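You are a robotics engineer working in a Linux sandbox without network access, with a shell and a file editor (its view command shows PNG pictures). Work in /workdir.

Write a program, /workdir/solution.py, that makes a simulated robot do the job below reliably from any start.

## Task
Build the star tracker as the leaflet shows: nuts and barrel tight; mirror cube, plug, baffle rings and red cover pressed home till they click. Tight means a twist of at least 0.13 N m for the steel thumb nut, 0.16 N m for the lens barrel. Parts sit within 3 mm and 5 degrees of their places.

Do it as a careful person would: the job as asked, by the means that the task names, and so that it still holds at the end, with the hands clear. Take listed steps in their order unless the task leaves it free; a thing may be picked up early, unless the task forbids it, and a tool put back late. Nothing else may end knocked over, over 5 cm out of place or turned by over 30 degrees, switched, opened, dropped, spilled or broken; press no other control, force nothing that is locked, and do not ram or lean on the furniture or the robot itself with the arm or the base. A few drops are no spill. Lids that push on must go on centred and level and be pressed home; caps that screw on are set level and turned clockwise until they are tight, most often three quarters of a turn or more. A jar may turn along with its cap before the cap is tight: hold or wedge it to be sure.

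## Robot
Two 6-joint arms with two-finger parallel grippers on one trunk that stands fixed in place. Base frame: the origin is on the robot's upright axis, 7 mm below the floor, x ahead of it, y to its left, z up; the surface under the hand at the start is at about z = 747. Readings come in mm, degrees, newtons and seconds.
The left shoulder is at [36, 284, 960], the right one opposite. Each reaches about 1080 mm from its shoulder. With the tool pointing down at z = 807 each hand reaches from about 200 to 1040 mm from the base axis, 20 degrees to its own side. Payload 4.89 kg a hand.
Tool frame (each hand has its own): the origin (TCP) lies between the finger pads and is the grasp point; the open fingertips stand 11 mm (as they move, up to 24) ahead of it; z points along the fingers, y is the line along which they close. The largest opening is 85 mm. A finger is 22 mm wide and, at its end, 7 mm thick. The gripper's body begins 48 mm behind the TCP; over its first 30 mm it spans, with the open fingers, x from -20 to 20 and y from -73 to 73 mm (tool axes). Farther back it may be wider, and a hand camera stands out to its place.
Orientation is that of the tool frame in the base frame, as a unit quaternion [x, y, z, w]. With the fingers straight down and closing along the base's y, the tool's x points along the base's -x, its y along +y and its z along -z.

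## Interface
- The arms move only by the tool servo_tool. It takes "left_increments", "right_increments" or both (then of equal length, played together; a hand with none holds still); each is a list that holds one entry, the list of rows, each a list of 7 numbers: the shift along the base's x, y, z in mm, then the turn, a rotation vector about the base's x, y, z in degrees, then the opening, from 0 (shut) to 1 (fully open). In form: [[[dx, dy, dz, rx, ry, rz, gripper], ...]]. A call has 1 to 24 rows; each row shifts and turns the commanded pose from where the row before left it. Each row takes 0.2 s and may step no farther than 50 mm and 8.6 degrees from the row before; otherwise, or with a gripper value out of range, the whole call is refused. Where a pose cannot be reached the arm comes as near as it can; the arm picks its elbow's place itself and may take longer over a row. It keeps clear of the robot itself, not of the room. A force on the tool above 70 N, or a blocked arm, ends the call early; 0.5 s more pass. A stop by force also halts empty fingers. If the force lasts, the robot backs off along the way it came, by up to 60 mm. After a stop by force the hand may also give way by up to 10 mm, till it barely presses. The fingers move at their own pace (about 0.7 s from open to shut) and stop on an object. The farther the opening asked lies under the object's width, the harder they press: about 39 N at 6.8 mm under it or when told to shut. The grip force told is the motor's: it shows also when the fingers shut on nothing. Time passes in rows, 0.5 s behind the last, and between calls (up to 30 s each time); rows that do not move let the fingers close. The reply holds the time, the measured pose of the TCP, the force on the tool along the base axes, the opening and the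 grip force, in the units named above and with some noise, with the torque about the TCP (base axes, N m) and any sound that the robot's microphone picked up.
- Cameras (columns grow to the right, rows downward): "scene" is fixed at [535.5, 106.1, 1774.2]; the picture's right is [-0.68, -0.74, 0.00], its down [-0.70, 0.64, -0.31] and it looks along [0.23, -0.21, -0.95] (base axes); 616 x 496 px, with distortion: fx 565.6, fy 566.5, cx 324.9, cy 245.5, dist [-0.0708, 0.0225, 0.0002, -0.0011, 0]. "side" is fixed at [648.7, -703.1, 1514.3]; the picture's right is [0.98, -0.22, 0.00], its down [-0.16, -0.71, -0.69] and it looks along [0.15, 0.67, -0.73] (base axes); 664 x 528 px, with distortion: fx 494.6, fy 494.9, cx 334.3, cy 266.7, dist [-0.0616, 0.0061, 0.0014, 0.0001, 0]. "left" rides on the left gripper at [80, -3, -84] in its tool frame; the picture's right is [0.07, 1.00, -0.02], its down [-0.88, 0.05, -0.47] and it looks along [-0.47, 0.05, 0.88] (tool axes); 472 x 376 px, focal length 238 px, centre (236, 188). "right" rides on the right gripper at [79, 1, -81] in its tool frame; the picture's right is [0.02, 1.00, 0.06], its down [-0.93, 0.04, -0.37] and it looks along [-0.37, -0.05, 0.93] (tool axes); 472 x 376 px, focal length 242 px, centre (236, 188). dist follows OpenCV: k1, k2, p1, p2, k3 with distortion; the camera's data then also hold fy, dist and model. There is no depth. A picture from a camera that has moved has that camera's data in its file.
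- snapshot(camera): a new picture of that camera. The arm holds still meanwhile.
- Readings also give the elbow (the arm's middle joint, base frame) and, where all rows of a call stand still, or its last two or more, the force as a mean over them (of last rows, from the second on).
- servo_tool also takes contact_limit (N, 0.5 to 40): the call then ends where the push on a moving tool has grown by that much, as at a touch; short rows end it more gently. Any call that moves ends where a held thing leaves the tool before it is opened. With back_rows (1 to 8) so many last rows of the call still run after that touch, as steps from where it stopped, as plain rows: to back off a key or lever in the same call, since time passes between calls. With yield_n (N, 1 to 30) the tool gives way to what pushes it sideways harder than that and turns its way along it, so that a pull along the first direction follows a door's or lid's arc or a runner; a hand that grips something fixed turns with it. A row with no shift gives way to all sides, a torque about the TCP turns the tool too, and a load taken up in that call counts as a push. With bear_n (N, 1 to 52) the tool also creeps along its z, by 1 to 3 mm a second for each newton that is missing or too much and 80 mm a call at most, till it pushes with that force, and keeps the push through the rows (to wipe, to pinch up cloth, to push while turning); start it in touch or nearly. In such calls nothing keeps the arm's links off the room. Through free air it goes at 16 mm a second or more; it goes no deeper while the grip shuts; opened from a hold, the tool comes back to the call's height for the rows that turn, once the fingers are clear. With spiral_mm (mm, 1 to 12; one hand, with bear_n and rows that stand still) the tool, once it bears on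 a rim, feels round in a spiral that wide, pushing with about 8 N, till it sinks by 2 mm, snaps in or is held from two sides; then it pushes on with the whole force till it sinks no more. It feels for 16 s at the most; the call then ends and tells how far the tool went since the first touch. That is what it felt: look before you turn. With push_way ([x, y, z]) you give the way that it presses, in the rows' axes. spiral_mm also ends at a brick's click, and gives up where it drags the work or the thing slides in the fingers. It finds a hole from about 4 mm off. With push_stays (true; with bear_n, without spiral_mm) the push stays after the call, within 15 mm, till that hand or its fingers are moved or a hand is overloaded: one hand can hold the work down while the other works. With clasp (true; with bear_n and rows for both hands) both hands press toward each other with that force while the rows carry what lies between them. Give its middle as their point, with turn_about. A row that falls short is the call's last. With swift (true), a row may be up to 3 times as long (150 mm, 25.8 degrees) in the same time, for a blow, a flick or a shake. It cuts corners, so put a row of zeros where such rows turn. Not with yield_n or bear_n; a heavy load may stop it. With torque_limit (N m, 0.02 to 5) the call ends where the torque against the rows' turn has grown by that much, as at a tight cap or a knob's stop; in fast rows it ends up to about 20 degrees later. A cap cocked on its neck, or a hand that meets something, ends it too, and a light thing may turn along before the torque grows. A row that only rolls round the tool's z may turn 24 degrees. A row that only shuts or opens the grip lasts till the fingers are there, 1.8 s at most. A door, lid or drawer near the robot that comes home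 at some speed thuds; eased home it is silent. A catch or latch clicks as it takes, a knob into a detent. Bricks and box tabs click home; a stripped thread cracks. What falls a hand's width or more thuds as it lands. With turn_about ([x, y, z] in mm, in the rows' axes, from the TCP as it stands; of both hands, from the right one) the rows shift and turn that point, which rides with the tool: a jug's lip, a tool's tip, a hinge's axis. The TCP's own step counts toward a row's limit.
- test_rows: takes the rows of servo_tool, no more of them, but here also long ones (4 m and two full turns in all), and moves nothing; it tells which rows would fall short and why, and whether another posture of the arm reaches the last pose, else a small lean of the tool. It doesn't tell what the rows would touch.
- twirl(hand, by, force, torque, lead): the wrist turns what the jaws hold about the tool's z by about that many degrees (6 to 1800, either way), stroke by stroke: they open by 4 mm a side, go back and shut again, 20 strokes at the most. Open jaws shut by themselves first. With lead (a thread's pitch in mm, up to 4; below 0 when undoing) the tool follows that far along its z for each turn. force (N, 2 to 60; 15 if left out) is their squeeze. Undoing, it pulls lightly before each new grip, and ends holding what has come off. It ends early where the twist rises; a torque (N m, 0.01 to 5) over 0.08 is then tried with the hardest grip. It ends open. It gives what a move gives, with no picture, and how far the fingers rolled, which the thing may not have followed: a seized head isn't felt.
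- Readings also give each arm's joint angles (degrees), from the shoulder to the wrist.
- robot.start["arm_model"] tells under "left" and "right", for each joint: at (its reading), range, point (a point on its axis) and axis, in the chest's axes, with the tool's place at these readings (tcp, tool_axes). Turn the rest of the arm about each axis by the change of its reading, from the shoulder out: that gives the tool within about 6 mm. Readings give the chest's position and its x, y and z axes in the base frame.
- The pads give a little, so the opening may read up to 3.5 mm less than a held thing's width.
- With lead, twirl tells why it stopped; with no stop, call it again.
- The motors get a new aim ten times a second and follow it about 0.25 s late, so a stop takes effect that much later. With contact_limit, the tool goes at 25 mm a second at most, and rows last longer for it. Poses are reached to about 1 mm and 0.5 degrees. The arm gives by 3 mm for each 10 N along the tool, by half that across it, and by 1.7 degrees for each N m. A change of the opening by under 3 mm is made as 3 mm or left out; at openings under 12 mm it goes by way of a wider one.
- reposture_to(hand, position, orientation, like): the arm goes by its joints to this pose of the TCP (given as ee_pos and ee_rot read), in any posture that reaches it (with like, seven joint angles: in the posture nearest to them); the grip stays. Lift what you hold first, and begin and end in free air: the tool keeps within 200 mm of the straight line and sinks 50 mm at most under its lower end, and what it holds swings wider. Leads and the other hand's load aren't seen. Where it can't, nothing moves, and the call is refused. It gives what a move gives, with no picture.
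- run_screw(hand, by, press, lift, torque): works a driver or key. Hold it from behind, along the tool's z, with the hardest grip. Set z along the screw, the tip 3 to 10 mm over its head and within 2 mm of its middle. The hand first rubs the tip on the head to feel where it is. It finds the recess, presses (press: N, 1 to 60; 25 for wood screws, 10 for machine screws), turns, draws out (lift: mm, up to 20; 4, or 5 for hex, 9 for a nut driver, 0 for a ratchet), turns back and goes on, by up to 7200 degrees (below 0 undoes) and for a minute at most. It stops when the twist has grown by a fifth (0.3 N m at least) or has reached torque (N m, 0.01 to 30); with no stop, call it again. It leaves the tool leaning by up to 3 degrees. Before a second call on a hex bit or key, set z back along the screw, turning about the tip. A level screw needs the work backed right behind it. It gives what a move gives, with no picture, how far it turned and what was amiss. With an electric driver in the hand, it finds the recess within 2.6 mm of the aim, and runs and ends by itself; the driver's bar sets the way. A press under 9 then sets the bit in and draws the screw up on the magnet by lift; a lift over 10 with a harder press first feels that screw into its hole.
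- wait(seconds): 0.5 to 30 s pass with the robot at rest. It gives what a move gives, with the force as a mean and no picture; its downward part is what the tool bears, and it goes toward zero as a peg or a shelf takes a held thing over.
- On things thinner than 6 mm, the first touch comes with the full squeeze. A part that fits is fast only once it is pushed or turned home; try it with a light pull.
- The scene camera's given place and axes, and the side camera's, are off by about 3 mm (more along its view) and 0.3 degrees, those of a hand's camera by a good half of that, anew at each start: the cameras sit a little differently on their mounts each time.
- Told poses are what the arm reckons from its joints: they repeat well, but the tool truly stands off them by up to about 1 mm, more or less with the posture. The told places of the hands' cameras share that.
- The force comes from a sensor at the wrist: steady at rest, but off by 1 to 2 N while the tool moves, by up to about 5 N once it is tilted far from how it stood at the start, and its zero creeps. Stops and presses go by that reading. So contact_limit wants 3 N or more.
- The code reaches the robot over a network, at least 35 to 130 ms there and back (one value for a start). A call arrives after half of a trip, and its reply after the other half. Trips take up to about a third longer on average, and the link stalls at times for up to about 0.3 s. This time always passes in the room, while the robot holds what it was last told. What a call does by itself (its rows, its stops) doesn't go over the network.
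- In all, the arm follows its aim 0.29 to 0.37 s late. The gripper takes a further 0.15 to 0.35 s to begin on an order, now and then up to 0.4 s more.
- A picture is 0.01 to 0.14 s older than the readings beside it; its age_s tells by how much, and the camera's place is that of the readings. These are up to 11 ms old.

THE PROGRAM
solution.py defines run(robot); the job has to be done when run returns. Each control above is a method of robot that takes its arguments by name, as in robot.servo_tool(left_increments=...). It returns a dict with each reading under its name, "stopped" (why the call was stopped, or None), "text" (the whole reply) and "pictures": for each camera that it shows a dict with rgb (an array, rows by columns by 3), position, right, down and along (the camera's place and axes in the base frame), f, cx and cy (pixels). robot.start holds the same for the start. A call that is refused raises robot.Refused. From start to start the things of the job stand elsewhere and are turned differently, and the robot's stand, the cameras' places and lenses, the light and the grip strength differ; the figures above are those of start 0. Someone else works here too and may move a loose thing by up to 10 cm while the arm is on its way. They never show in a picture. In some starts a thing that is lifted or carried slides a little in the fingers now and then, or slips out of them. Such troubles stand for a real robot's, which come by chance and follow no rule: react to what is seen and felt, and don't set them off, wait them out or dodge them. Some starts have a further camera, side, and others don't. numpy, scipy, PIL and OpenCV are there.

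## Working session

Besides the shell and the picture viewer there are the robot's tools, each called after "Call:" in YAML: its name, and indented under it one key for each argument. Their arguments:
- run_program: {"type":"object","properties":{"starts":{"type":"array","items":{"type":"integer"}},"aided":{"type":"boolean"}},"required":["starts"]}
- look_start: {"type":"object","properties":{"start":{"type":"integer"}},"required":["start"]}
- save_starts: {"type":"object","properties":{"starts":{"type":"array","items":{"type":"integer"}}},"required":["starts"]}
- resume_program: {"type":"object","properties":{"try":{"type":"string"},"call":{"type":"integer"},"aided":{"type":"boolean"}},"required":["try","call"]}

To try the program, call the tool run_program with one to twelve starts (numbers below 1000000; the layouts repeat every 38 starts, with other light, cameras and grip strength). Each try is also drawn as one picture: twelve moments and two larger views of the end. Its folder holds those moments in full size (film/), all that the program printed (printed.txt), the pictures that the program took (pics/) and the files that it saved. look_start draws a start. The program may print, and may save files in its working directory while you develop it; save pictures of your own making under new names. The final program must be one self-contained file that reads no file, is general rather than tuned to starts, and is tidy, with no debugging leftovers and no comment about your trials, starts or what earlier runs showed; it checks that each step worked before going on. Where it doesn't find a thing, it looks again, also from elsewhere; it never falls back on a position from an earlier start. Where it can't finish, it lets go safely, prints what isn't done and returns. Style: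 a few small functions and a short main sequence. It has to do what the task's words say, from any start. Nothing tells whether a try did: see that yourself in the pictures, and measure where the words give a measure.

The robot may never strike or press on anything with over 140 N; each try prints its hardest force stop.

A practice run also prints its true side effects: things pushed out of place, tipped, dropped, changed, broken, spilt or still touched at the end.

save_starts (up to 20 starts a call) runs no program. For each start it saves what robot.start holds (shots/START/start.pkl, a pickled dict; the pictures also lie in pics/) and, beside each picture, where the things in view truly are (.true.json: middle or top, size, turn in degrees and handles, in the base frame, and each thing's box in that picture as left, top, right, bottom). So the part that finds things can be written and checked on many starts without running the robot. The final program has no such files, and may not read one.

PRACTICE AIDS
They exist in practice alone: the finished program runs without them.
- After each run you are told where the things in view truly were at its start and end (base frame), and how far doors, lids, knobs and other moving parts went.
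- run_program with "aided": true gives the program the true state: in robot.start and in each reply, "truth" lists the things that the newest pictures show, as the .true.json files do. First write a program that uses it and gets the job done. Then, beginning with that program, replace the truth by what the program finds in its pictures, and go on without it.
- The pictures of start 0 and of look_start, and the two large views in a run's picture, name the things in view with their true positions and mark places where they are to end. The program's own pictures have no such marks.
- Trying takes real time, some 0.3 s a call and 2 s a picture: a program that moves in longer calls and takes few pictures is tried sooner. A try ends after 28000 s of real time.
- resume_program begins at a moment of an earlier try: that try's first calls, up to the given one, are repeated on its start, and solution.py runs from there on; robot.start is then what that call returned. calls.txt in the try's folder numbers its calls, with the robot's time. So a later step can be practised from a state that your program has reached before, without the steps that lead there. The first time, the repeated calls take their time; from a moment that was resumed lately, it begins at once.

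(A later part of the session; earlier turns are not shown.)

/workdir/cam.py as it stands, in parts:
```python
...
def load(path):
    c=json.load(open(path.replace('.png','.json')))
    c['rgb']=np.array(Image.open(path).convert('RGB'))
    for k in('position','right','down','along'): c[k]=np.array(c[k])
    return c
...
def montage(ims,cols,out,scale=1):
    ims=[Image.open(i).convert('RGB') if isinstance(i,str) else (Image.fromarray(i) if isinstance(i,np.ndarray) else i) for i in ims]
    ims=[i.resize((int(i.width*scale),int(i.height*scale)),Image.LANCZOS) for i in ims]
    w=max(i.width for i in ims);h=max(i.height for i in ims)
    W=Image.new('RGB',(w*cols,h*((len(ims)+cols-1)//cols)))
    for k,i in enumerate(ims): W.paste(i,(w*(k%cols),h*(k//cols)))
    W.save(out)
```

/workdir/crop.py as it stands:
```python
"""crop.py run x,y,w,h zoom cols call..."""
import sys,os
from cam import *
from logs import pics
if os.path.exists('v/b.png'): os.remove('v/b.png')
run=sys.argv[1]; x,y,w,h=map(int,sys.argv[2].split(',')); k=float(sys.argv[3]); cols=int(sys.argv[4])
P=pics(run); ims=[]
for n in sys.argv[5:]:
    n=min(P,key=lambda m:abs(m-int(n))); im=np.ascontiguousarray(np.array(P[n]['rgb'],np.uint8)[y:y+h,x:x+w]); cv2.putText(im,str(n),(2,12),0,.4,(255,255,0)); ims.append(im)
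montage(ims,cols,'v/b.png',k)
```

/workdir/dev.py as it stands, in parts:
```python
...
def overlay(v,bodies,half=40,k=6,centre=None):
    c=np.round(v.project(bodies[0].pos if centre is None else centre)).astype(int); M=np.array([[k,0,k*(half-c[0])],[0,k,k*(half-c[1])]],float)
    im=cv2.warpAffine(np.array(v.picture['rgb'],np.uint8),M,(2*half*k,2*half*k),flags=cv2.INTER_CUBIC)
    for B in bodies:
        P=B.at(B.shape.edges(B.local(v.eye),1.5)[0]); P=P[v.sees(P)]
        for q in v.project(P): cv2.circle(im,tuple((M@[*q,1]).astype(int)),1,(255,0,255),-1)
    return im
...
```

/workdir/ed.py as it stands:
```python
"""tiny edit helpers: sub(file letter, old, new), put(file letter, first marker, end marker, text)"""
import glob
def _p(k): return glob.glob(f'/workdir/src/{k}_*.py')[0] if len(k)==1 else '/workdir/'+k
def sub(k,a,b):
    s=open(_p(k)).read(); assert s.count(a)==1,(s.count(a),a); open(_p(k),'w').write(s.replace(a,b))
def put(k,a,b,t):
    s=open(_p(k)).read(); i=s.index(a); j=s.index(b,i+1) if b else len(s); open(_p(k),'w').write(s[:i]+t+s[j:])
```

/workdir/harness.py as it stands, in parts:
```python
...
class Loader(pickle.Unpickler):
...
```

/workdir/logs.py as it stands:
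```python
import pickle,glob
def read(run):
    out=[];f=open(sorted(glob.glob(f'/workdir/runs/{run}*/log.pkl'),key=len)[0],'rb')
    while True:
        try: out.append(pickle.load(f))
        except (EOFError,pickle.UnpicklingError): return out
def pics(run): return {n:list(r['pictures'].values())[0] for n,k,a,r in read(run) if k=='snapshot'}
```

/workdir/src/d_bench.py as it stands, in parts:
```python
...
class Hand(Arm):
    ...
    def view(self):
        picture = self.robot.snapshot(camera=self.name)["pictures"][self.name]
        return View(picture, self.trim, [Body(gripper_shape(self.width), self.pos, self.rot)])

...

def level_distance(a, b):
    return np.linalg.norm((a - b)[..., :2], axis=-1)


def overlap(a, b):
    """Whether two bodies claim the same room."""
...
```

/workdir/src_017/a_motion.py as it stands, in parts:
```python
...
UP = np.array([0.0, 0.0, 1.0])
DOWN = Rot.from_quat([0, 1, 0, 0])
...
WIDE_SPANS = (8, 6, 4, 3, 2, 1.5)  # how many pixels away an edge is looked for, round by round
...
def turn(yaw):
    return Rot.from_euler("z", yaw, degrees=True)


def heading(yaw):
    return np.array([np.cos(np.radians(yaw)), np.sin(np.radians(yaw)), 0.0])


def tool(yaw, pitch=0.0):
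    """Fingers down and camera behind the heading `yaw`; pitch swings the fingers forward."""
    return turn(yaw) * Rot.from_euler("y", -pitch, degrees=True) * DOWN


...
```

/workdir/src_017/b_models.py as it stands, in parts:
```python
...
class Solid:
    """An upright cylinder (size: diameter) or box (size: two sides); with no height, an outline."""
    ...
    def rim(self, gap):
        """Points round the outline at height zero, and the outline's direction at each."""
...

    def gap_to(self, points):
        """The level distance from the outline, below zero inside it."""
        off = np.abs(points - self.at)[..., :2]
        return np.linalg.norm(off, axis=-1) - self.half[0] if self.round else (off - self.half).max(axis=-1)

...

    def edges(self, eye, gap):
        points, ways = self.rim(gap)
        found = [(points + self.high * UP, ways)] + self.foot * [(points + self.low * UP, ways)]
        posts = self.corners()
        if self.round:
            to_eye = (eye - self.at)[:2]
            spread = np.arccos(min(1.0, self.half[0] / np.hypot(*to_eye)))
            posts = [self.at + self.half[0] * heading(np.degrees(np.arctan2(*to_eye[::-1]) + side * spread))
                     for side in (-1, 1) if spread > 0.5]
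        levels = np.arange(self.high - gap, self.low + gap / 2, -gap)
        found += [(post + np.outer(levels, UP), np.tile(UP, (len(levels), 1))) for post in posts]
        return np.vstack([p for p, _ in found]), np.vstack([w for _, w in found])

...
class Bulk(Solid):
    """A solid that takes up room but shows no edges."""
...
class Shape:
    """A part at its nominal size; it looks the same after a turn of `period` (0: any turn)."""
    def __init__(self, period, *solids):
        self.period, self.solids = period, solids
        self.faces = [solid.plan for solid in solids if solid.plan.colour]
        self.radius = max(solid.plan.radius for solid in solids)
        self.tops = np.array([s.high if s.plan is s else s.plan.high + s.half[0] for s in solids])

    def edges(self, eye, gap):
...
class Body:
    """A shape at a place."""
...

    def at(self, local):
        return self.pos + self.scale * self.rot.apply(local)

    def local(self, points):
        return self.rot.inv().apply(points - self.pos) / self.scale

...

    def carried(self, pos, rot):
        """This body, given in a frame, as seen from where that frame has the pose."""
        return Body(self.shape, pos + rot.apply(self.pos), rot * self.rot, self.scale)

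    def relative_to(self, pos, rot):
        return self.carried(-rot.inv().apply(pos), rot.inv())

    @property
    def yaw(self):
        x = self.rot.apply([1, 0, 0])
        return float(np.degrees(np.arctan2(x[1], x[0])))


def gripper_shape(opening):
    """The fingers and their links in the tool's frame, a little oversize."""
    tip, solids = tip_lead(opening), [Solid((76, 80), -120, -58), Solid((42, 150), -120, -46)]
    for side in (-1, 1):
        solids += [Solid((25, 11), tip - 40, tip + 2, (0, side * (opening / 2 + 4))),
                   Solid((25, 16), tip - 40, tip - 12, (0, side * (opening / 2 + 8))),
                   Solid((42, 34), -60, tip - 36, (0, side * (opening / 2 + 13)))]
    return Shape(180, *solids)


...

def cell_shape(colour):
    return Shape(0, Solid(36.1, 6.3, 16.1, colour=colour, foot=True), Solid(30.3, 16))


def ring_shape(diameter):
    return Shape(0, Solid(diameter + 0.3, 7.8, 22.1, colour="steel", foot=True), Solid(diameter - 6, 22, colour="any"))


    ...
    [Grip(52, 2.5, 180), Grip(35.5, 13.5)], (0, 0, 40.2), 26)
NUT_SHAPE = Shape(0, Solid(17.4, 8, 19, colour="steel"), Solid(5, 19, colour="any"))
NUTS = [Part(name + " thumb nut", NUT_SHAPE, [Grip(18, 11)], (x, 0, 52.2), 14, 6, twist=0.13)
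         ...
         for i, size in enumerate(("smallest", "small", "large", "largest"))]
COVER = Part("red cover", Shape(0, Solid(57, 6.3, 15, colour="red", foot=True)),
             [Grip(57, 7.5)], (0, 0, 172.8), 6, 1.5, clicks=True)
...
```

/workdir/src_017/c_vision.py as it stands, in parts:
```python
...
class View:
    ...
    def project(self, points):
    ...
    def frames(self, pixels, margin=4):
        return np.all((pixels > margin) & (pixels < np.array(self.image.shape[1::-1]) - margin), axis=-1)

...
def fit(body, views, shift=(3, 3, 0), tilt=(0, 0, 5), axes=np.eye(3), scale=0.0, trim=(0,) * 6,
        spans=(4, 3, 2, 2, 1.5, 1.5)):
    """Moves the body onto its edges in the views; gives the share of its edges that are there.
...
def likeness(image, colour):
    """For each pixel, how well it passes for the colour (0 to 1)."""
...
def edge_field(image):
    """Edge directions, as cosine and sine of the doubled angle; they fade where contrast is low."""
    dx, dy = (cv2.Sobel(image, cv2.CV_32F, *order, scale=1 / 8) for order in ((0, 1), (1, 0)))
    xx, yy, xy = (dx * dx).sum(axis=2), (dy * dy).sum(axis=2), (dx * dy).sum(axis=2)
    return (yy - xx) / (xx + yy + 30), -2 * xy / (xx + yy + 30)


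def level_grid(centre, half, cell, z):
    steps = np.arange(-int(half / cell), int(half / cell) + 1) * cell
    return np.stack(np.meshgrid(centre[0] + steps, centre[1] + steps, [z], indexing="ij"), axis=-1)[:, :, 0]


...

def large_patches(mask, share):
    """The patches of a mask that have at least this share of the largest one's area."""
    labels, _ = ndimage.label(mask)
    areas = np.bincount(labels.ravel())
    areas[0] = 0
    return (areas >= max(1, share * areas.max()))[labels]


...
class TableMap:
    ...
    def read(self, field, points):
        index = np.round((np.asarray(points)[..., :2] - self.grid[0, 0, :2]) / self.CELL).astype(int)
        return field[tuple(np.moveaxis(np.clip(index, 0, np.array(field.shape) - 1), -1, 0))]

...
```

Call:
run_program:
  starts: [29,30,32,33,34,35]
  aided: true

```text
start 29: the program ran to its end; ended at 540 s after 257 calls; force stops 0; side effects: none; picture: runs/018_start29/film.png
truly, at the start (base frame, mm): tracker housing middle [691.0, 61.0, 766.0], turned -131.0 degrees; detector board middle [862.0, 245.0, 745.0], turned 88.0 degrees; lens mount middle [880.0, 392.0, 748.0], turned -96.0 degrees; purple lens cell middle [790.0, 246.0, 746.0], turned 140.0 degrees; green lens cell middle [789.0, 437.0, 746.0], turned 76.0 degrees; blue lens cell middle [770.0, 314.0, 746.0], turned -82.0 degrees; red lens cell middle [807.0, 358.0, 746.0], turned -141.0 degrees; steel thumb nut middle [712.0, 276.0, 748.0], turned -169.0 degrees; steel thumb nut middle [690.0, 320.0, 748.0], turned 97.0 degrees; lens barrel middle [774.0, -81.0, 768.0], turned -28.0 degrees; smallest baffle ring middle [752.0, -153.0, 749.0], turned 158.0 degrees; small baffle ring middle [910.0, -103.0, 749.0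], turned -91.0 degrees; large baffle ring middle [858.0, -181.0, 749.0], turned -63.0 degrees; largest baffle ring middle [716.0, -241.0, 749.0], turned 145.0 degrees; baffle cover middle [836.0, -272.0, 746.0], turned 48.0 degrees; mirror cube middle [715.0, 353.0, 747.0], turned 83.0 degrees
truly, at the end (base frame, mm): tracker housing middle [720.0, 51.0, 766.0], turned 180.0 degrees; detector board middle [873.0, 240.0, 745.0], turned 93.0 degrees; lens mount middle [838.0, 250.0, 755.0], turned -100.0 degrees; purple lens cell middle [790.0, 246.0, 746.0], turned 140.0 degrees; green lens cell middle [804.0, 280.0, 749.0], turned 20.0 degrees; blue lens cell middle [915.0, 240.0, 742.0], turned -88.0 degrees; red lens cell middle [805.0, 357.0, 746.0], turned -141.0 degrees; steel thumb nut middle [712.0, 276.0, 748.0], turned -169.0 degrees; steel thumb nut middle [827.0, 370.0, 747.0], turned 123.0 degrees; lens barrel middle [835.0, 491.0, 756.0], turned -10.0 degrees; smallest baffle ring middle [752.0, -153.0, 749.0], turned 158.0 degrees; small baffle ring middle [910.0, -103.0, 749.0], turned -91.0 degrees; large baffle ring middle [858.0, -181.0, 749.0], turned -63.0 degrees; largest baffle ring middle [776.0, -9.0, 750.0], turned -138.0 degrees; baffle cover middle [804.0, -150.0, 746.0], turned -1.0 degrees; mirror cube middle [692.0, 254.0, 747.0], turned -147.0 degrees
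9

start 30: the program ran to its end; ended at 575 s after 263 calls; force stops 0; side effects: none; picture: runs/018_start30/film.png
truly, at the start (base frame, mm): tracker housing middle [730.0, -8.0, 772.0], turned -43.0 degrees; detector board middle [847.0, 180.0, 751.0], turned 57.0 degrees; lens mount middle [789.0, 290.0, 754.0], turned -79.0 degrees; purple lens cell middle [722.0, 332.0, 752.0], turned -170.0 degrees; green lens cell middle [723.0, 265.0, 752.0], turned -123.0 degrees; blue lens cell middle [778.0, 152.0, 752.0], turned -105.0 degrees; red lens cell middle [751.0, 212.0, 752.0], turned 108.0 degrees; steel thumb nut middle [684.0, 136.0, 753.0], turned 15.0 degrees; steel thumb nut middle [673.0, 167.0, 753.0], turned 96.0 degrees; lens barrel middle [736.0, -225.0, 774.0], turned 87.0 degrees; smallest baffle ring middle [757.0, -327.0, 755.0], turned -125.0 degrees; small baffle ring middle [902.0, -366.0, 755.0], turned 44.0 degrees; large baffle ring middle [776.0, -392.0, 755.0], turned -30.0 degrees; largest baffle ring middle [869.0, -292.0, 755.0], turned 30.0 degrees; baffle cover middle [885.0, -206.0, 752.0], turned 23.0 degrees; mirror cube middle [643.0, 256.0, 753.0], turned 11.0 degrees
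truly, at the end (base frame, mm): tracker housing middle [753.0, -4.0, 772.0], turned -180.0 degrees; detector board middle [823.0, 161.0, 751.0], turned 58.0 degrees; lens mount middle [912.0, 226.0, 750.0], turned -81.0 degrees; purple lens cell middle [722.0, 332.0, 752.0], turned -170.0 degrees; green lens cell middle [869.0, 186.0, 756.0], turned -142.0 degrees; blue lens cell middle [778.0, 151.0, 752.0], turned -105.0 degrees; red lens cell middle [695.0, 129.0, 773.0], turned 110.0 degrees; steel thumb nut middle [685.0, 136.0, 753.0], turned 15.0 degrees; steel thumb nut middle [695.0, 271.0, 752.0], turned 77.0 degrees; lens barrel middle [813.0, -266.0, 766.0], turned 34.0 degrees; smallest baffle ring middle [684.0, 136.0, 755.0], turned -126.0 degrees; small baffle ring middle [902.0, -366.0, 755.0], turned 44.0 degrees; large baffle ring middle [776.0, -392.0, 755.0], turned -30.0 degrees; largest baffle ring middle [872.0, -292.0, 755.0], turned 28.0 degrees; baffle cover middle [918.0, -329.0, 763.0], turned 24.0 degrees; mirror cube middle [698.0, -77.0, 749.0], turned 37.0 degrees
9

start 32: the program ran to its end; ended at 587 s after 272 calls; force stops 0; side effects: star lens red on the floor; picture: runs/018_start32/film.png
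truly, at the start (base frame, mm): tracker housing middle [764.0, 127.0, 773.0], turned -147.0 degrees; detector board middle [887.0, 393.0, 752.0], turned -176.0 degrees; lens mount middle [818.0, 498.0, 755.0], turned -46.0 degrees; purple lens cell middle [782.0, 428.0, 753.0], turned 41.0 degrees; green lens cell middle [826.0, 371.0, 753.0], turned 39.0 degrees; blue lens cell middle [870.0, 325.0, 753.0], turned -84.0 degrees; red lens cell middle [750.0, 483.0, 753.0], turned 135.0 degrees; steel thumb nut middle [773.0, 287.0, 755.0], turned 72.0 degrees; steel thumb nut middle [786.0, 321.0, 755.0], turned 2.0 degrees; lens barrel middle [793.0, -83.0, 775.0], turned 81.0 degrees; smallest baffle ring middle [1000.0, -213.0, 756.0], turned 93.0 degrees; small baffle ring middle [834.0, -187.0, 756.0], turned 137.0 degrees; large baffle ring middle [899.0, -41.0, 756.0], turned -91.0 degrees; largest baffle ring middle [875.0, -254.0, 756.0], turned 38.0 degrees; baffle cover middle [944.0, -130.0, 753.0], turned 98.0 degrees; mirror cube middle [715.0, 373.0, 754.0], turned -128.0 degrees
truly, at the end (base frame, mm): 
10

start 33: the program ran to its end; ended at 592 s after 270 calls; force stops 0; side effects: none; picture: runs/018_start33/film.png
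truly, at the start (base frame, mm): tracker housing middle [827.0, 12.0, 766.0], turned -95.0 degrees; detector board middle [956.0, 223.0, 745.0], turned -174.0 degrees; lens mount middle [992.0, 368.0, 748.0], turned -123.0 degrees; purple lens cell middle [908.0, 262.0, 746.0], turned -74.0 degrees; green lens cell middle [914.0, 410.0, 746.0], turned 83.0 degrees; blue lens cell middle [875.0, 219.0, 746.0], turned -124.0 degrees; red lens cell middle [909.0, 347.0, 746.0], turned -167.0 degrees; steel thumb nut middle [824.0, 244.0, 747.0], turned -17.0 degrees; steel thumb nut middle [832.0, 303.0, 747.0], turned -54.0 degrees; lens barrel middle [746.0, -164.0, 768.0], turned -148.0 degrees; smallest baffle ring middle [869.0, -141.0, 749.0], turned -155.0 degrees; small baffle ring middle [877.0, -325.0, 749.0], turned 37.0 degrees; large baffle ring middle [752.0, -260.0, 749.0], turned -64.0 degrees; largest baffle ring middle [842.0, -247.0, 749.0], turned 128.0 degrees; baffle cover middle [761.0, -342.0, 746.0], turned 142.0 degrees; mirror cube middle [821.0, 359.0, 747.0], turned -3.0 degrees
truly, at the end (base frame, mm): tracker housing middle [776.0, -35.0, 766.0], turned 180.0 degrees; detector board middle [817.0, 146.0, 741.0], turned -178.0 degrees; lens mount middle [868.0, 363.0, 755.0], turned -122.0 degrees; purple lens cell middle [907.0, 262.0, 746.0], turned -74.0 degrees; green lens cell middle [790.0, 186.0, 748.0], turned 92.0 degrees; blue lens cell middle [848.0, 286.0, 746.0], turned -127.0 degrees; red lens cell middle [908.0, 349.0, 749.0], turned -164.0 degrees; steel thumb nut middle [763.0, 121.0, 743.0], turned -32.0 degrees; steel thumb nut middle [956.0, 189.0, 747.0], turned -179.0 degrees; lens barrel middle [869.0, 139.0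, 756.0], turned 169.0 degrees; smallest baffle ring middle [869.0, -141.0, 749.0], turned -155.0 degrees; small baffle ring middle [733.0, -293.0, 759.0], turned 32.0 degrees; large baffle ring middle [752.0, -260.0, 749.0], turned -64.0 degrees; largest baffle ring middle [842.0, -247.0, 749.0], turned 128.0 degrees; baffle cover middle [842.0, -198.0, 756.0], turned 148.0 degrees; mirror cube middle [817.0, 177.0, 743.0], turned -180.0 degrees
10

start 34: the program ran to its end; ended at 585 s after 271 calls; force stops 0; side effects: none; picture: runs/018_start34/film.png
truly, at the start (base frame, mm): tracker housing middle [809.0, -34.0, 780.0], turned 150.0 degrees; detector board middle [819.0, 153.0, 760.0], turned -106.0 degrees; lens mount middle [866.0, 244.0, 763.0], turned -111.0 degrees; purple lens cell middle [764.0, 134.0, 761.0], turned 144.0 degrees; green lens cell middle [761.0, 209.0, 761.0], turned 177.0 degrees; blue lens cell middle [806.0, 303.0, 761.0], turned 31.0 degrees; red lens cell middle [785.0, 260.0, 761.0], turned -51.0 degrees; steel thumb nut middle [653.0, 161.0, 762.0], turned 104.0 degrees; steel thumb nut middle [685.0, 232.0, 762.0], turned -133.0 degrees; lens barrel middle [811.0, -238.0, 782.0], turned -161.0 degrees; smallest baffle ring middle [863.0, -429.0, 764.0], turned -70.0 degrees; small baffle ring middle [803.0, -343.0, 764.0], turned -137.0 degrees; large baffle ring middle [953.0, -299.0, 764.0], turned 110.0 degrees; largest baffle ring middle [749.0, -411.0, 764.0], turned -44.0 degrees; baffle cover middle [887.0, -351.0, 761.0], turned 1.0 degrees; mirror cube middle [699.0, 298.0, 762.0], turned -77.0 degrees
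truly, at the end (base frame, mm): tracker housing middle [765.0, -26.0, 780.0], turned 180.0 degrees; detector board middle [702.0, 337.0, 760.0], turned -109.0 degrees; lens mount middle [727.0, 242.0, 763.0], turned -118.0 degrees; purple lens cell middle [765.0, 136.0, 761.0], turned 145.0 degrees; green lens cell middle [775.0, 194.0, 761.0], turned 179.0 degrees; blue lens cell middle [806.0, 303.0, 761.0], turned 31.0 degrees; red lens cell middle [920.0, 252.0, 763.0], turned -59.0 degrees; steel thumb nut middle [926.0, 285.0, 758.0], turned 81.0 degrees; steel thumb nut middle [666.0, 238.0, 762.0], turned -109.0 degrees; lens barrel middle [634.0, -30.0, 779.0], turned -28.0 degrees; smallest baffle ring middle [863.0, -429.0, 764.0], turned -70.0 degrees; small baffle ring middle [799.0, -347.0, 764.0], turned -138.0 degrees; large baffle ring middle [953.0, -299.0, 764.0], turned 110.0 degrees; largest baffle ring middle [823.0, -302.0, 764.0], turned 109.0 degrees; baffle cover middle [900.0, -422.0, 771.0], turned -8.0 degrees; mirror cube middle [753.0, 110.0, 768.0], turned -87.0 degrees
9

start 35: the program ran to its end; ended at 975 s after 373 calls; force stops 0; side effects: none; picture: runs/018_start35/film.png
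truly, at the start (base frame, mm): tracker housing middle [718.0, 206.0, 765.0], turned 156.0 degrees; detector board middle [802.0, 392.0, 744.0], turned 9.0 degrees; lens mount middle [811.0, 534.0, 747.0], turned -96.0 degrees; purple lens cell middle [727.0, 503.0, 745.0], turned 30.0 degrees; green lens cell middle [747.0, 555.0, 745.0], turned 6.0 degrees; blue lens cell middle [720.0, 441.0, 745.0], turned 63.0 degrees; red lens cell middle [736.0, 354.0, 745.0], turned -63.0 degrees; steel thumb nut middle [672.0, 340.0, 746.0], turned -21.0 degrees; steel thumb nut middle [662.0, 425.0, 746.0], turned 98.0 degrees; lens barrel middle [840.0, 32.0, 767.0], turned -165.0 degrees; smallest baffle ring middle [992.0, -151.0, 748.0], turned -6.0 degrees; small baffle ring middle [954.0, 77.0, 748.0], turned -128.0 degrees; large baffle ring middle [973.0, -57.0, 748.0], turned -179.0 degrees; largest baffle ring middle [856.0, -144.0, 748.0], turned -68.0 degrees; baffle cover middle [874.0, -27.0, 745.0], turned 2.0 degrees; mirror cube middle [645.0, 474.0, 746.0], turned 83.0 degrees
truly, at the end (base frame, mm): 
11
```

```bash
cd /workdir && cat > dropdata.py <<'E'
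exec(open('dev.py').read())
def drops():
    out=[]
    for d in sorted(glob.glob('runs/018*')):
        bench,cases=Loader(open(d+'/drops.pkl','rb')).load()
        for part,near,views,scene,truth,bodies in cases:
            name={'red cover':'baffle cover'}.get(part.name,'steel thumb nut' if 'nut' in part.name else part.name)
            T=[t for t in truth if t['name']==name and not any('nut' in n and n[-1]!='x' and level_distance(b.pos,np.array(t['centre']))<6 for n,b in bodies.items() if 'nut' in name)]
            if T: out.append((d[-2:],bench,part,near,views,scene,min(T,key=lambda t:level_distance(np.array(t['centre']),near)),bodies))
    return out
E
python3 - <<'E'
exec(open('/workdir/dropdata.py').read())
D=drops(); ims=[]; s=''
for i,(d,b,part,near,views,scene,t,bodies) in enumerate(D):
    c=np.array(t['centre']); s+=f"{i}:{part.name.split()[-1]} t{t['tilt']:.0f} d{level_distance(c,near):.0f} z{t['foot_top_z'][0]-b.table:.0f} | "
    if t['tilt']>25:
        im=overlay(views[1],[],45,1.6 and 2,c); cv2.putText(im,str(i),(2,14),0,.5,(255,255,0)); ims.append(im)
print(s); montage(ims,7,'v/b.png',1)
E
```

```text
0:mount t16 d14 z4 | 1:nut t90 d22 z-0 | 2:ring t168 d46 z-3 | 3:cell t13 d78 z1 | 4:cover t180 d49 z4 | 5:barrel t90 d34 z-6 | 6:cell t0 d34 z-0 | 7:cube t90 d77 z4 | 8:mount t0 d33 z-0 | 9:nut t67 d4 z-1 | 10:ring t0 d8 z4 | 11:cell t24 d25 z-0 | 12:cover t30 d15 z-4 | 13:barrel t90 d122 z-4 | 14:cell t12 d9 z20 | 15:cube t90 d107 z-0 | 16:mount t11 d52 z-0 | 17:ring t18 d12 z-0 | 18:cell t180 d40 z-1 | 19:cover t29 d10 z-1 | 20:board t19 d6 z-0 | 21:barrel t90 d33 z-5 | 22:mount t17 d11 z3 | 23:nut t90 d43 z0 | 24:ring t46 d17 z-6 | 25:cell t41 d26 z-5 | 26:cover t28 d32 z-4 | 27:board t0 d27 z-1 | 28:barrel t90 d26 z-8 | 29:cube t0 d18 z-1 | 30:nut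 t67 d19 z-6 | 31:mount t19 d4 z4 | 32:nut t90 d2 z-3 | 33:ring t0 d72 z4 | 34:cover t29 d20 z-1 | 35:board t0 d20 z4 | 36:barrel t180 d77 z1 | 37:cell t32 d12 z-5 | 38:cube t28 d5 z7 | 39:mount t14 d21 z0 | 40:nut t90 d5 z-1 | 41:ring t23 d23 z-7 | 42:cell t142 d36 z-3 | 43:cover t4 d21 z10 | 
```

View /workdir/v/b.png

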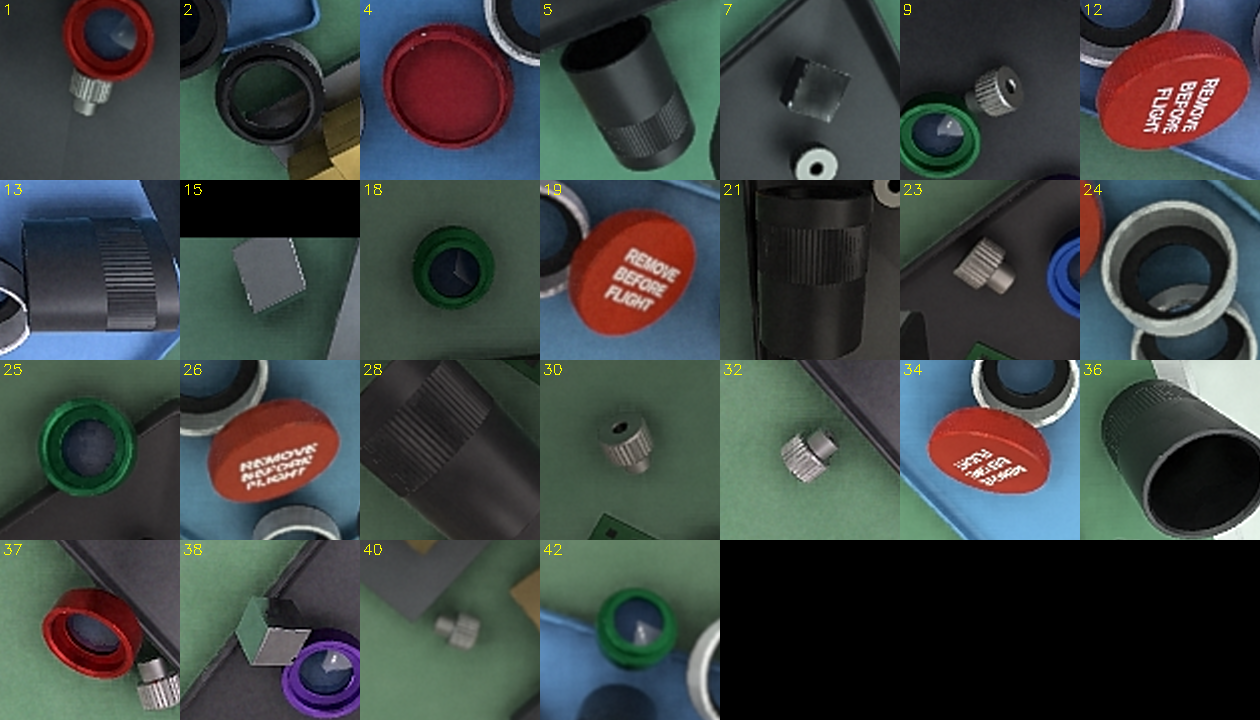

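```bash
cd /workdir && python3 - <<'E'
from ed import *
sub('b','''        self.tops = np.array([s.high if s.plan is s else s.plan.high + s.half[0] for s in solids])
''','''        self.tops = np.array([solid.skin()[:, 2].max() for solid in solids])
        self.skin = np.vstack([solid.skin() for solid in solids])
''')
sub('b','''    def gap_to(self, points):
        """The level''','''    def skin(self):
        """Points round the foot and the top."""
        return np.vstack([self.rim(8)[0] + height * UP for height in (self.low, self.high)])

    def gap_to(self, points):
        """The level''')
sub('b','''    def edges(self, eye, gap):
        return tuple(a[:, ::-1]''','''    def skin(self):
        return super().skin()[:, ::-1]

    def edges(self, eye, gap):
        return tuple(a[:, ::-1]''')
put('b','''    @property
    def yaw(self):''','def gripper_shape','''    def block(self):
        """An upright body that takes up at least the same room."""
        if self.lean < 5:
            return self
        size = 2 * level_distance(self.skin, self.middle).max()
        return Body(Shape(0, Bulk(size, 0, (self.skin - self.middle)[:, 2].max())), self.middle, turn(0))


''')
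sub('b','''    def at(self, local):''','''    yaw = property(lambda self: float(np.degrees(np.arctan2(*self.rot.apply([1, 0, 0])[1::-1]))))
    lean = property(lambda self: slant(self.rot.apply(UP)))
    skin = property(lambda self: self.at(self.shape.skin))
    middle = property(lambda self: self.at((self.shape.skin.min(axis=0) + self.shape.skin.max(axis=0)) / 2))

    def at(self, local):''')
sub('d','''def level_distance(a, b):
    return np.linalg.norm((a - b)[..., :2], axis=-1)


''','')
sub('a','''def tool(yaw''','''def slant(way):
    """The angle between a unit vector and the upright."""
    return float(np.degrees(np.arccos(np.clip(way[2], -1, 1))))


def level_distance(a, b):
    return np.linalg.norm((a - b)[..., :2], axis=-1)


def tool(yaw''')
sub('b','''colour=colour, foot=True), Solid(30.3, 16))''','''colour=colour, foot=True), Solid(30.3, 16.1), *spigot(29.8, 6.3))''')
sub('b','''    return Shape(0, Solid(diameter + 0.3, 7.8, 22.1, colour="steel", foot=True), Solid(diameter - 6, 22, colour="any"))''','''    return Shape(0, Solid(diameter + 0.3, 7.8, 22.1, colour="steel", foot=True), Solid(diameter - 6, 22.1, colour="any"),
                 *spigot(diameter - 10.5, 7.8))''')
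sub('b','''Solid(57, 6.3, 15, colour="red", foot=True)),''','''Solid(57, 6.3, 15, colour="red", foot=True), *spigot(50.5, 6.3)),''')
sub('b','''Solid(17.4, 8, 19, colour="steel"), Solid(5, 19, colour="any"))''','''Solid(17.4, 8, 19, colour="steel", foot=True), Solid(5, 19, colour="any"), *spigot(10, 8))''')
sub('b','''def cell_shape(''','''def spigot(diameter, height):
    return Solid(diameter, 0, height, foot=True), Solid(diameter - 5, 0)


def cell_shape(''')
sub('c','''def large_patches(''','''def attitudes(shape):
    """The ways in which a shape may come to lie: any for a round one, else leaning by up to 40 degrees."""
    leans = [Rot.from_rotvec(np.arccos(z) * heading(137.5 * i)) for i, z in enumerate(np.linspace(1, -1, 140))
             if z > 0.75 or not shape.period]
    return [lean * turn(yaw) for lean in leans for yaw in np.arange(0, shape.period or 1, min(20, 600 / shape.radius))]


def edge_bins(image):
    """For each pixel and each of eight directions, how clearly an edge nearby runs that way."""
    cos, sin = edge_field(image)
    bins = np.dstack([np.maximum(0, cos * np.cos(a) + sin * np.sin(a)) ** 2 for a in np.arange(8) * np.pi / 4])
    bins = cv2.GaussianBlur(cv2.dilate(bins, np.ones((5, 5))), (0, 0), 1.5)
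    return bins - 0.5 * bins.mean(axis=-1, keepdims=True)


def rough_scores(body, shifts, view, bins, colours):
    """How well the body's edges and colour suit a view after each of the shifts."""
    def cells(points):
        pixels = view.project(points + shifts[:, None]).round().astype(int)
        return tuple(np.clip(pixels[..., 1 - i], 0, colours.shape[i] - 1) for i in (0, 1))

    points, ways = body.shape.edges(body.local(view.eye), 3)
    chosen = np.linspace(0, len(points) - 1, 32).astype(int)
    points, ways = body.at(points[chosen]), body.rot.apply(ways[chosen])
    across, down = (view.project(points + ways) - view.project(points)).T
    edges = bins[(*cells(points), (np.arctan2(across, down) * 8 / np.pi).round().astype(int) % 8)].mean(axis=1)
    foot, top = np.split(body.at(body.shape.solids[0].skin()), 2)
    wall = 0.45 * (foot + top)[::len(top) // 6] + 0.1 * body.middle
    return edges * (0.3 + colours[cells(wall)].mean(axis=1)) * view.frames(view.project(body.middle + shifts))


def search_tumbled(shape, views, spots, scale):
    """The likeliest poses of a shape that lies in any attitude, its lowest point level with one of the spots."""
    fields = [(view, edge_bins(view.image), likeness(view.image, shape.solids[0].plan.colour)) for view in views]
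    centre, offers = spots.mean(axis=0), []
    for rot in attitudes(shape):
        body = Body(shape, centre, rot, scale)
        body.pos += centre - np.r_[body.middle[:2], body.skin[:, 2].min()]
        scores = sum(rough_scores(body, spots - centre, *field) for field in fields)
        offers.append((scores.max(), body.carried(spots[scores.argmax()] - centre, turn(0))))
    return [body for _, body in sorted(offers, key=lambda offer: -offer[0])[:40]]


def large_patches(''')
E
cat > t11.py <<'E'
exec(open('/workdir/dropdata.py').read())
from multiprocessing import Pool
cv2.setNumThreads(1)
D=drops()
def one(i):
    d,b,part,near,views,scene,t,bodies=D[i]; c=np.array(t['centre']); t0=time.process_time()
    if level_distance(c,near)>50: near=np.r_[(c+(near-c)*45/level_distance(c,near))[:2],near[2]]
    spots=np.vstack([level_grid(near,56,4,b.table+h).reshape(-1,3) for h in (0,4,9,15,21,27)])
    G=search_tumbled(part.shape,views,spots,b.scale); t1=time.process_time()
    F=[(fit(g,views,(4,4,4),(12,12,12),spans=(8,)+WIDE_SPANS),k,g) for k,g in enumerate(G)]; s,k,B=max(F,key=lambda f:f[0])
    alt=max([f[0] for f in F if f[2].rot.apply(UP)@B.rot.apply(UP)<0.9 or np.linalg.norm(f[2].middle-B.middle)>6],default=0)
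    e=np.linalg.norm(B.middle-c)
    return f"{i} {part.name.split()[-1]} {t['tilt']:.0f}/{B.lean:.0f} e{e:.0f} s{s:.2f}/{alt:.2f} k{k}"+(' <<<' if e>4 or abs(t['tilt']-B.lean)>8 else ''),(B.pos,B.rot),(t1-t0,time.process_time()-t1)
I=eval(sys.argv[1]) if len(sys.argv)>1 else range(len(D))
R=Pool(os.cpu_count()).map(one,I); print(' | '.join(r[0] for r in R)); print(np.mean([r[2] for r in R],0)); pickle.dump({i:r[1] for i,r in zip(I,R)},open('t11.pkl','wb'))
E
nproc; OMP_NUM_THREADS=1 OPENBLAS_NUM_THREADS=1 python3 t11.py
```

```text
2
0 mount 16/16 e0 s0.86/0.36 k15 | 1 nut 90/93 e2 s0.76/0.65 k19 | 2 ring 168/170 e1 s0.79/0.54 k3 | 3 cell 13/14 e1 s0.82/0.62 k2 | 4 cover 180/2 e4 s0.87/0.79 k4 <<< | 5 barrel 90/90 e1 s0.86/0.74 k1 | 6 cell 0/1 e1 s0.89/0.66 k2 | 7 cube 90/0 e1 s0.83/0.32 k21 <<< | 8 mount 0/1 e1 s0.82/0.36 k2 | 9 nut 67/70 e2 s0.85/0.48 k3 | 10 ring 0/1 e1 s0.88/0.59 k2 | 11 cell 24/25 e2 s0.79/0.56 k5 | 12 cover 30/30 e1 s0.88/0.41 k0 | 13 barrel 90/90 e1 s0.93/0.84 k0 | 14 cell 12/13 e1 s0.82/0.57 k4 | 15 cube 90/2 e1 s0.73/0.41 k11 <<< | 16 mount 11/11 e2 s0.81/0.36 k3 | 17 ring 18/18 e2 s0.92/0.45 k1 | 18 cell 180/2 e4 s0.81/0.72 k5 <<< | 19 cover 29/29 e2 s0.76/0.43 k0 | 20 board 19/19 e2 s0.91/0.45 k14 | 21 barrel 90/90 e1 s0.85/0.84 k4 | 22 mount 17/17 e2 s0.85/0.35 k6 | 23 nut 90/1 e93 s0.82/0.70 k2 <<< | 24 ring 46/46 e1 s0.82/0.51 k0 | 25 cell 41/40 e1 s0.78/0.49 k0 | 26 cover 28/28 e1 s0.77/0.39 k1 | 27 board 0/0 e2 s0.94/0.41 k3 | 28 barrel 90/90 e1 s0.84/0.77 k0 | 29 cube 0/3 e32 s0.67/0.63 k11 <<< | 30 nut 67/68 e1 s0.69/0.55 k34 | 31 mount 19/19 e1 s0.88/0.40 k0 | 32 nut 90/91 e1 s0.80/0.58 k0 | 33 ring 0/0 e1 s0.93/0.57 k1 | 34 cover 29/29 e0 s0.87/0.40 k3 | 35 board 0/1 e1 s0.90/0.45 k5 | 36 barrel 180/180 e1 s0.97/0.81 k4 | 37 cell 32/32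 e1 s0.88/0.55 k14 | 38 cube 28/27 e1 s0.88/0.85 k10 | 39 mount 14/14 e2 s0.43/0.32 k0 | 40 nut 90/169 e4 s0.42/0.41 k23 <<< | 41 ring 23/25 e5 s0.56/0.43 k0 <<< | 42 cell 142/139 e2 s0.49/0.44 k4 | 43 cover 4/8 e3 s0.52/0.35 k1
[5.3 2.1]
```

```bash
cd /workdir && cut -c1-170 runs/018_start35/out.txt | sed 's/  */ /g' | head -14; grep -h -v "^\[" runs/018_start{29,30,32,33,34}/out.txt; python3 - <<'E'
exec(open('/workdir/dropdata.py').read())
D=drops(); P=pickle.load(open('t11.pkl','rb')); ims=[]
for i in (2,4,18,32,13,28):
    d,b,part,near,views,scene,t,bodies=D[i]; B=Body(part.shape,*P[i],b.scale)
    if i in (4,18):
        B=Body(part.shape,np.array(t['centre'])+7.5*UP,DOWN,b.scale); print(fit(B,views,(4,4,4),(12,12,12),spans=WIDE_SPANS))
    ims.append(overlay(views[1],[B],*((20,10) if i==32 else (25,8) if i==18 else (50,4) if i<5 else (66,3)),B.middle)[:396,:396])
montage(ims,3,'v/b.png',1)
E
```

```text
[10 41s] best map_parts [717.4 207.1 732.5]/156.1 d [-0.1 0.7 0. ] [0. 0. 0.1] sup 0.90
Trying again: no place for the housing that both hands reach
[24 104s] best map_parts [764.1 203. 733. ]/44.4 d [-0.1 0.6 0. ] [0. 0. 0.4] sup 0.84
Trying again: no place for the housing that both hands reach
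[38 166s] best map_parts [764.1 202.6 732.8]/0.3 d [-0.6 1. 0. ] [0. 0. 0.3] sup 0.88
Trying again: no place for the housing that both hands reach
[52 225s] best map_parts [763.5 204.7 732.7]/-0.2 d [-0.4 -0.1 0. ] [ 0. 0. -0.2] sup 0.87
Trying again: no place for the housing that both hands reach
[66 281s] best map_parts [764.2 202.9 732.9]/-0.2 d [-0.8 -0.3 0. ] [ 0. 0. -0.2] sup 0.90
Trying again: no place for the housing that both hands reach
[80 337s] best map_parts [764.3 202.6 732.7]/-0.2 d [-0.6 -0. 0. ] [ 0. 0. -0.2] sup 0.90
Trying again: no place for the housing that both hands reach
[94 392s] best map_parts [763.3 203.2 732.9]/-0.3 d [-0.2 -0.2 0. ] [ 0. 0. -0.3] sup 0.87
Trying again: no place for the housing that both hands reach
detector board the detector board is not where it seemed to be
near thumb nut the fingers met something beside the near thumb nut
detector board the detector board is not where it seemed to be
near thumb nut the near thumb nut is not where it seemed to be
far thumb nut the far thumb nut is not where it seemed to be
blue lens cell the blue lens cell is not where it seemed to be
green lens cell the fingers missed the green lens cell
near thumb nut the fingers missed the near thumb nut
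0.7864019253910951
0.6340304182509505
```

View /workdir/v/b.png

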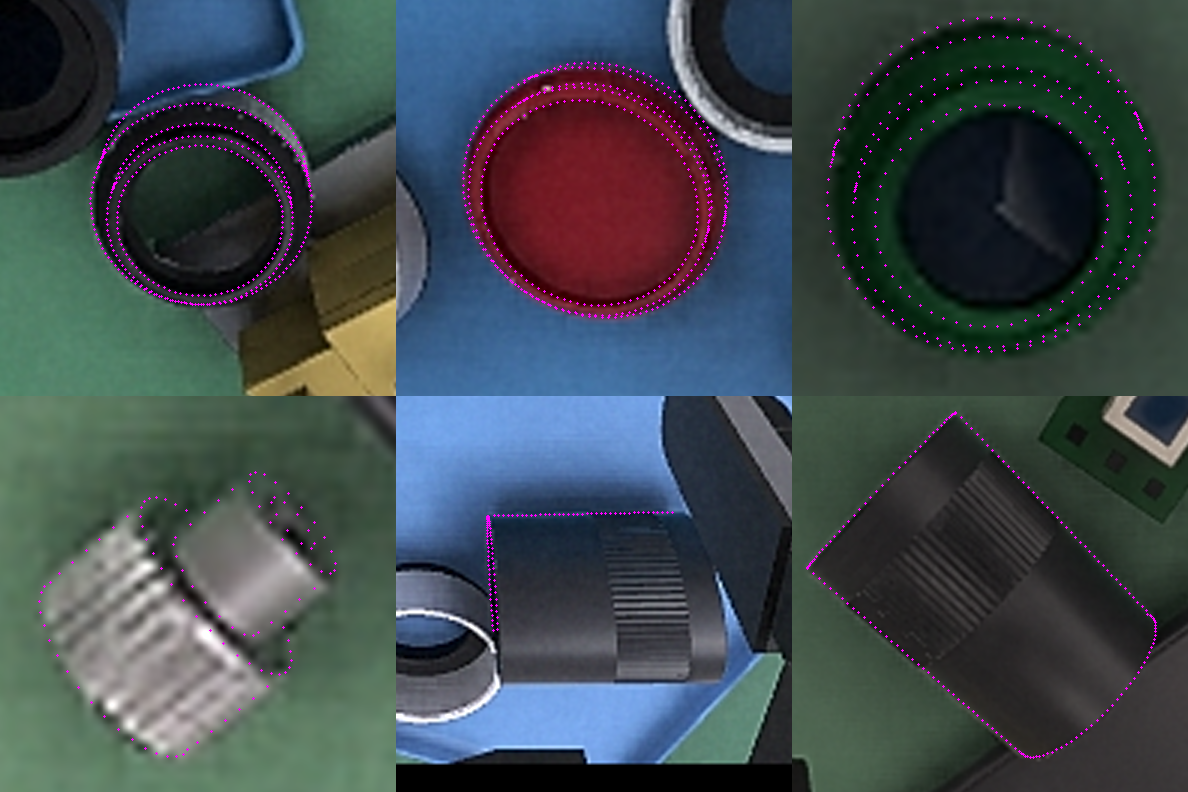

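```bash
cd /workdir && cat t7.py; python3 - <<'E'
exec(open('/workdir/dropdata.py').read())
D=drops(); P=pickle.load(open('t11.pkl','rb'))
def sup(shape,I):
    r=[]
    for i in I:
        d,b,part,near,views,scene,t,bodies=D[i]; B=Body(shape,*P[i],b.scale)
        if i in (4,18): B=Body(shape,np.array(t['centre'])+7.5*UP,DOWN,b.scale)
        r.append(fit(B,views,(4,4,4),(12,12,12)))
    return np.mean(r)
def scan(make,p,I):
    p=list(p)
    for _ in range(2):
        for k in range(len(p)):
            p[k]=max((sup(make(*p[:k],v,*p[k+1:]),I),v) for v in p[k]+np.arange(-1.5,1.6,.5))[1]
    print(p,sup(make(*p),I))
sp=lambda d,h,b:(Solid(d,0,h,foot=True),Solid(b,0))
scan(lambda h,d,D,H:Shape(0,Solid(D,h,H,foot=True),Solid(5,H),*sp(d,h,5)),(9,10.5,17.4,19),(1,9,30,32))
scan(lambda h,d,b:Shape(0,Solid(36.1,h,16.1,foot=True),Solid(30.3,16.1),*sp(d,h,b)),(6.3,29.8,22.5),(18,25,37))
scan(lambda h,d,b:Shape(0,Solid(57,h,15,foot=True),*sp(d,h,b)),(6.3,50.5,46.5),(4,12,19))
scan(lambda h,d,b:Shape(0,Solid(57.3,h,22.1,foot=True),Solid(51,22.1),*sp(d,h,b)),(7.8,46.5,41.5),(2,33))
E
```

```text
"""offline: survey + work place + grasp plans on saved starts"""
import sys,json,glob
exec(''.join(open(f).read() for f in sorted(glob.glob('src/*.py')))+open('harness.py').read())
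from cam import load,montage
ims=[]
def wp(b,H):
    try: return work_place(b)
    except Trouble as e: print(e); return H
for s in eval(sys.argv[1]):
    class Rb: start=pickle.load(open(f'shots/{s}/start.pkl','rb'))
    T=json.load(open(f'shots/{s}/pics/000_scene.true.json'))['things']; h=T[0]
    b=Bench(Rb); b.scale=h['size'][0]/170; b.table=h['foot_top_z'][0]; t0=time.time()
    v=View(load(f'shots/{s}/pics/000_scene.png'),b.scene_trim); b.map=TableMap(v,b.table+8); b.survey(b.map,[HOUSING])
    b.scene_trim[:3]+=v.told_axes@(np.r_[h['centre'][:2],b.table]-b.housing.pos); b.housing.pos[:2]=h['centre'][:2]
    b.map=TableMap(v,b.table+8); b.trays=b.map.trays(b.housing); b.survey(b.map,STEPS); t1=time.time(); out=[]
    for p in [HOUSING]+STEPS:
        tt=[t for t in T if t['name']=={'red cover':'baffle cover'}.get(p.name,p.name) or p in NUTS and 'nut' in t['name']]
        if p.name not in b.bodies: out.append('MISSING '+p.name); continue
        e=min([np.linalg.norm(b.bodies[p.name].pos[:2]-t['centre'][:2]) for t in tt],default=0)
        if e>7: out.append(f'WRONG {p.name} {e:.0f}')
    H=b.bodies.pop('housing'); W=wp(b,H); b.bodies['housing']=H; t2=time.time()
    im=np.clip(v.sample(v.project(b.map.grid)),0,255).astype(np.uint8)
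    for B in [W,*b.trays,*b.bodies.values()]:
        for q in B.at(B.shape.solids[0].plan.rim(3)[0]): cv2.circle(im,tuple(((q-b.map.grid[0,0])[1::-1]/1.8).astype(int)),1,(255,0,255),-1)
    for p in [HOUSING]+STEPS:
        if p.name not in b.bodies: continue
        try:
            g=plan_grasp(b,p)
            if g.cost>7: out.append(f'{p.name}: {g.hand.name[0]} c{g.cost:.0f} lean{np.linalg.norm(g.hand.lean_and_yaw(g.pos,g.rot)[:3]):.0f} w{g.width:.0f}')
        except Trouble as e: out.append(str(e))
        b.bodies.pop(p.name,0); b.bodies['housing']=W
    print(s,short(W),f'{t1-t0:.0f}/{t2-t1:.0f}/{time.time()-t2:.0f}s',' | '.join(out),flush=True)
    ims.append(im[::-1,::-1][100:-30,160:-100])
montage(ims,5,'v/a.png',.4)
[np.float64(8.5), np.float64(10.0), np.float64(16.9), np.float64(19.0)] 0.7974449056654722
[np.float64(5.8), np.float64(26.8), np.float64(22.0)] 0.8554376558897774
[np.float64(6.3), np.float64(50.5), np.float64(46.5)] 0.8179254141732103
[np.float64(7.3), np.float64(46.5), np.float64(42.0)] 0.8754970117554085
```

```bash
cd /workdir && python3 t7.py "[35]" 2>&1 | tail -3; python3 crop.py 018_start35 0,0,616,496 1.3 1 3
```

```text
no place for the housing that both hands reach
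35 [718. 206. 733.]/156.0 20/0/0s lens mount: l c14 lean0 w34 | smallest baffle ring: r c20 lean22 w44 | small baffle ring: l c17 lean12 w48 | large baffle ring: r c18 lean22 w51 | largest baffle ring: r c12 lean0 w55 | red cover: r c12 lean0 w55
```

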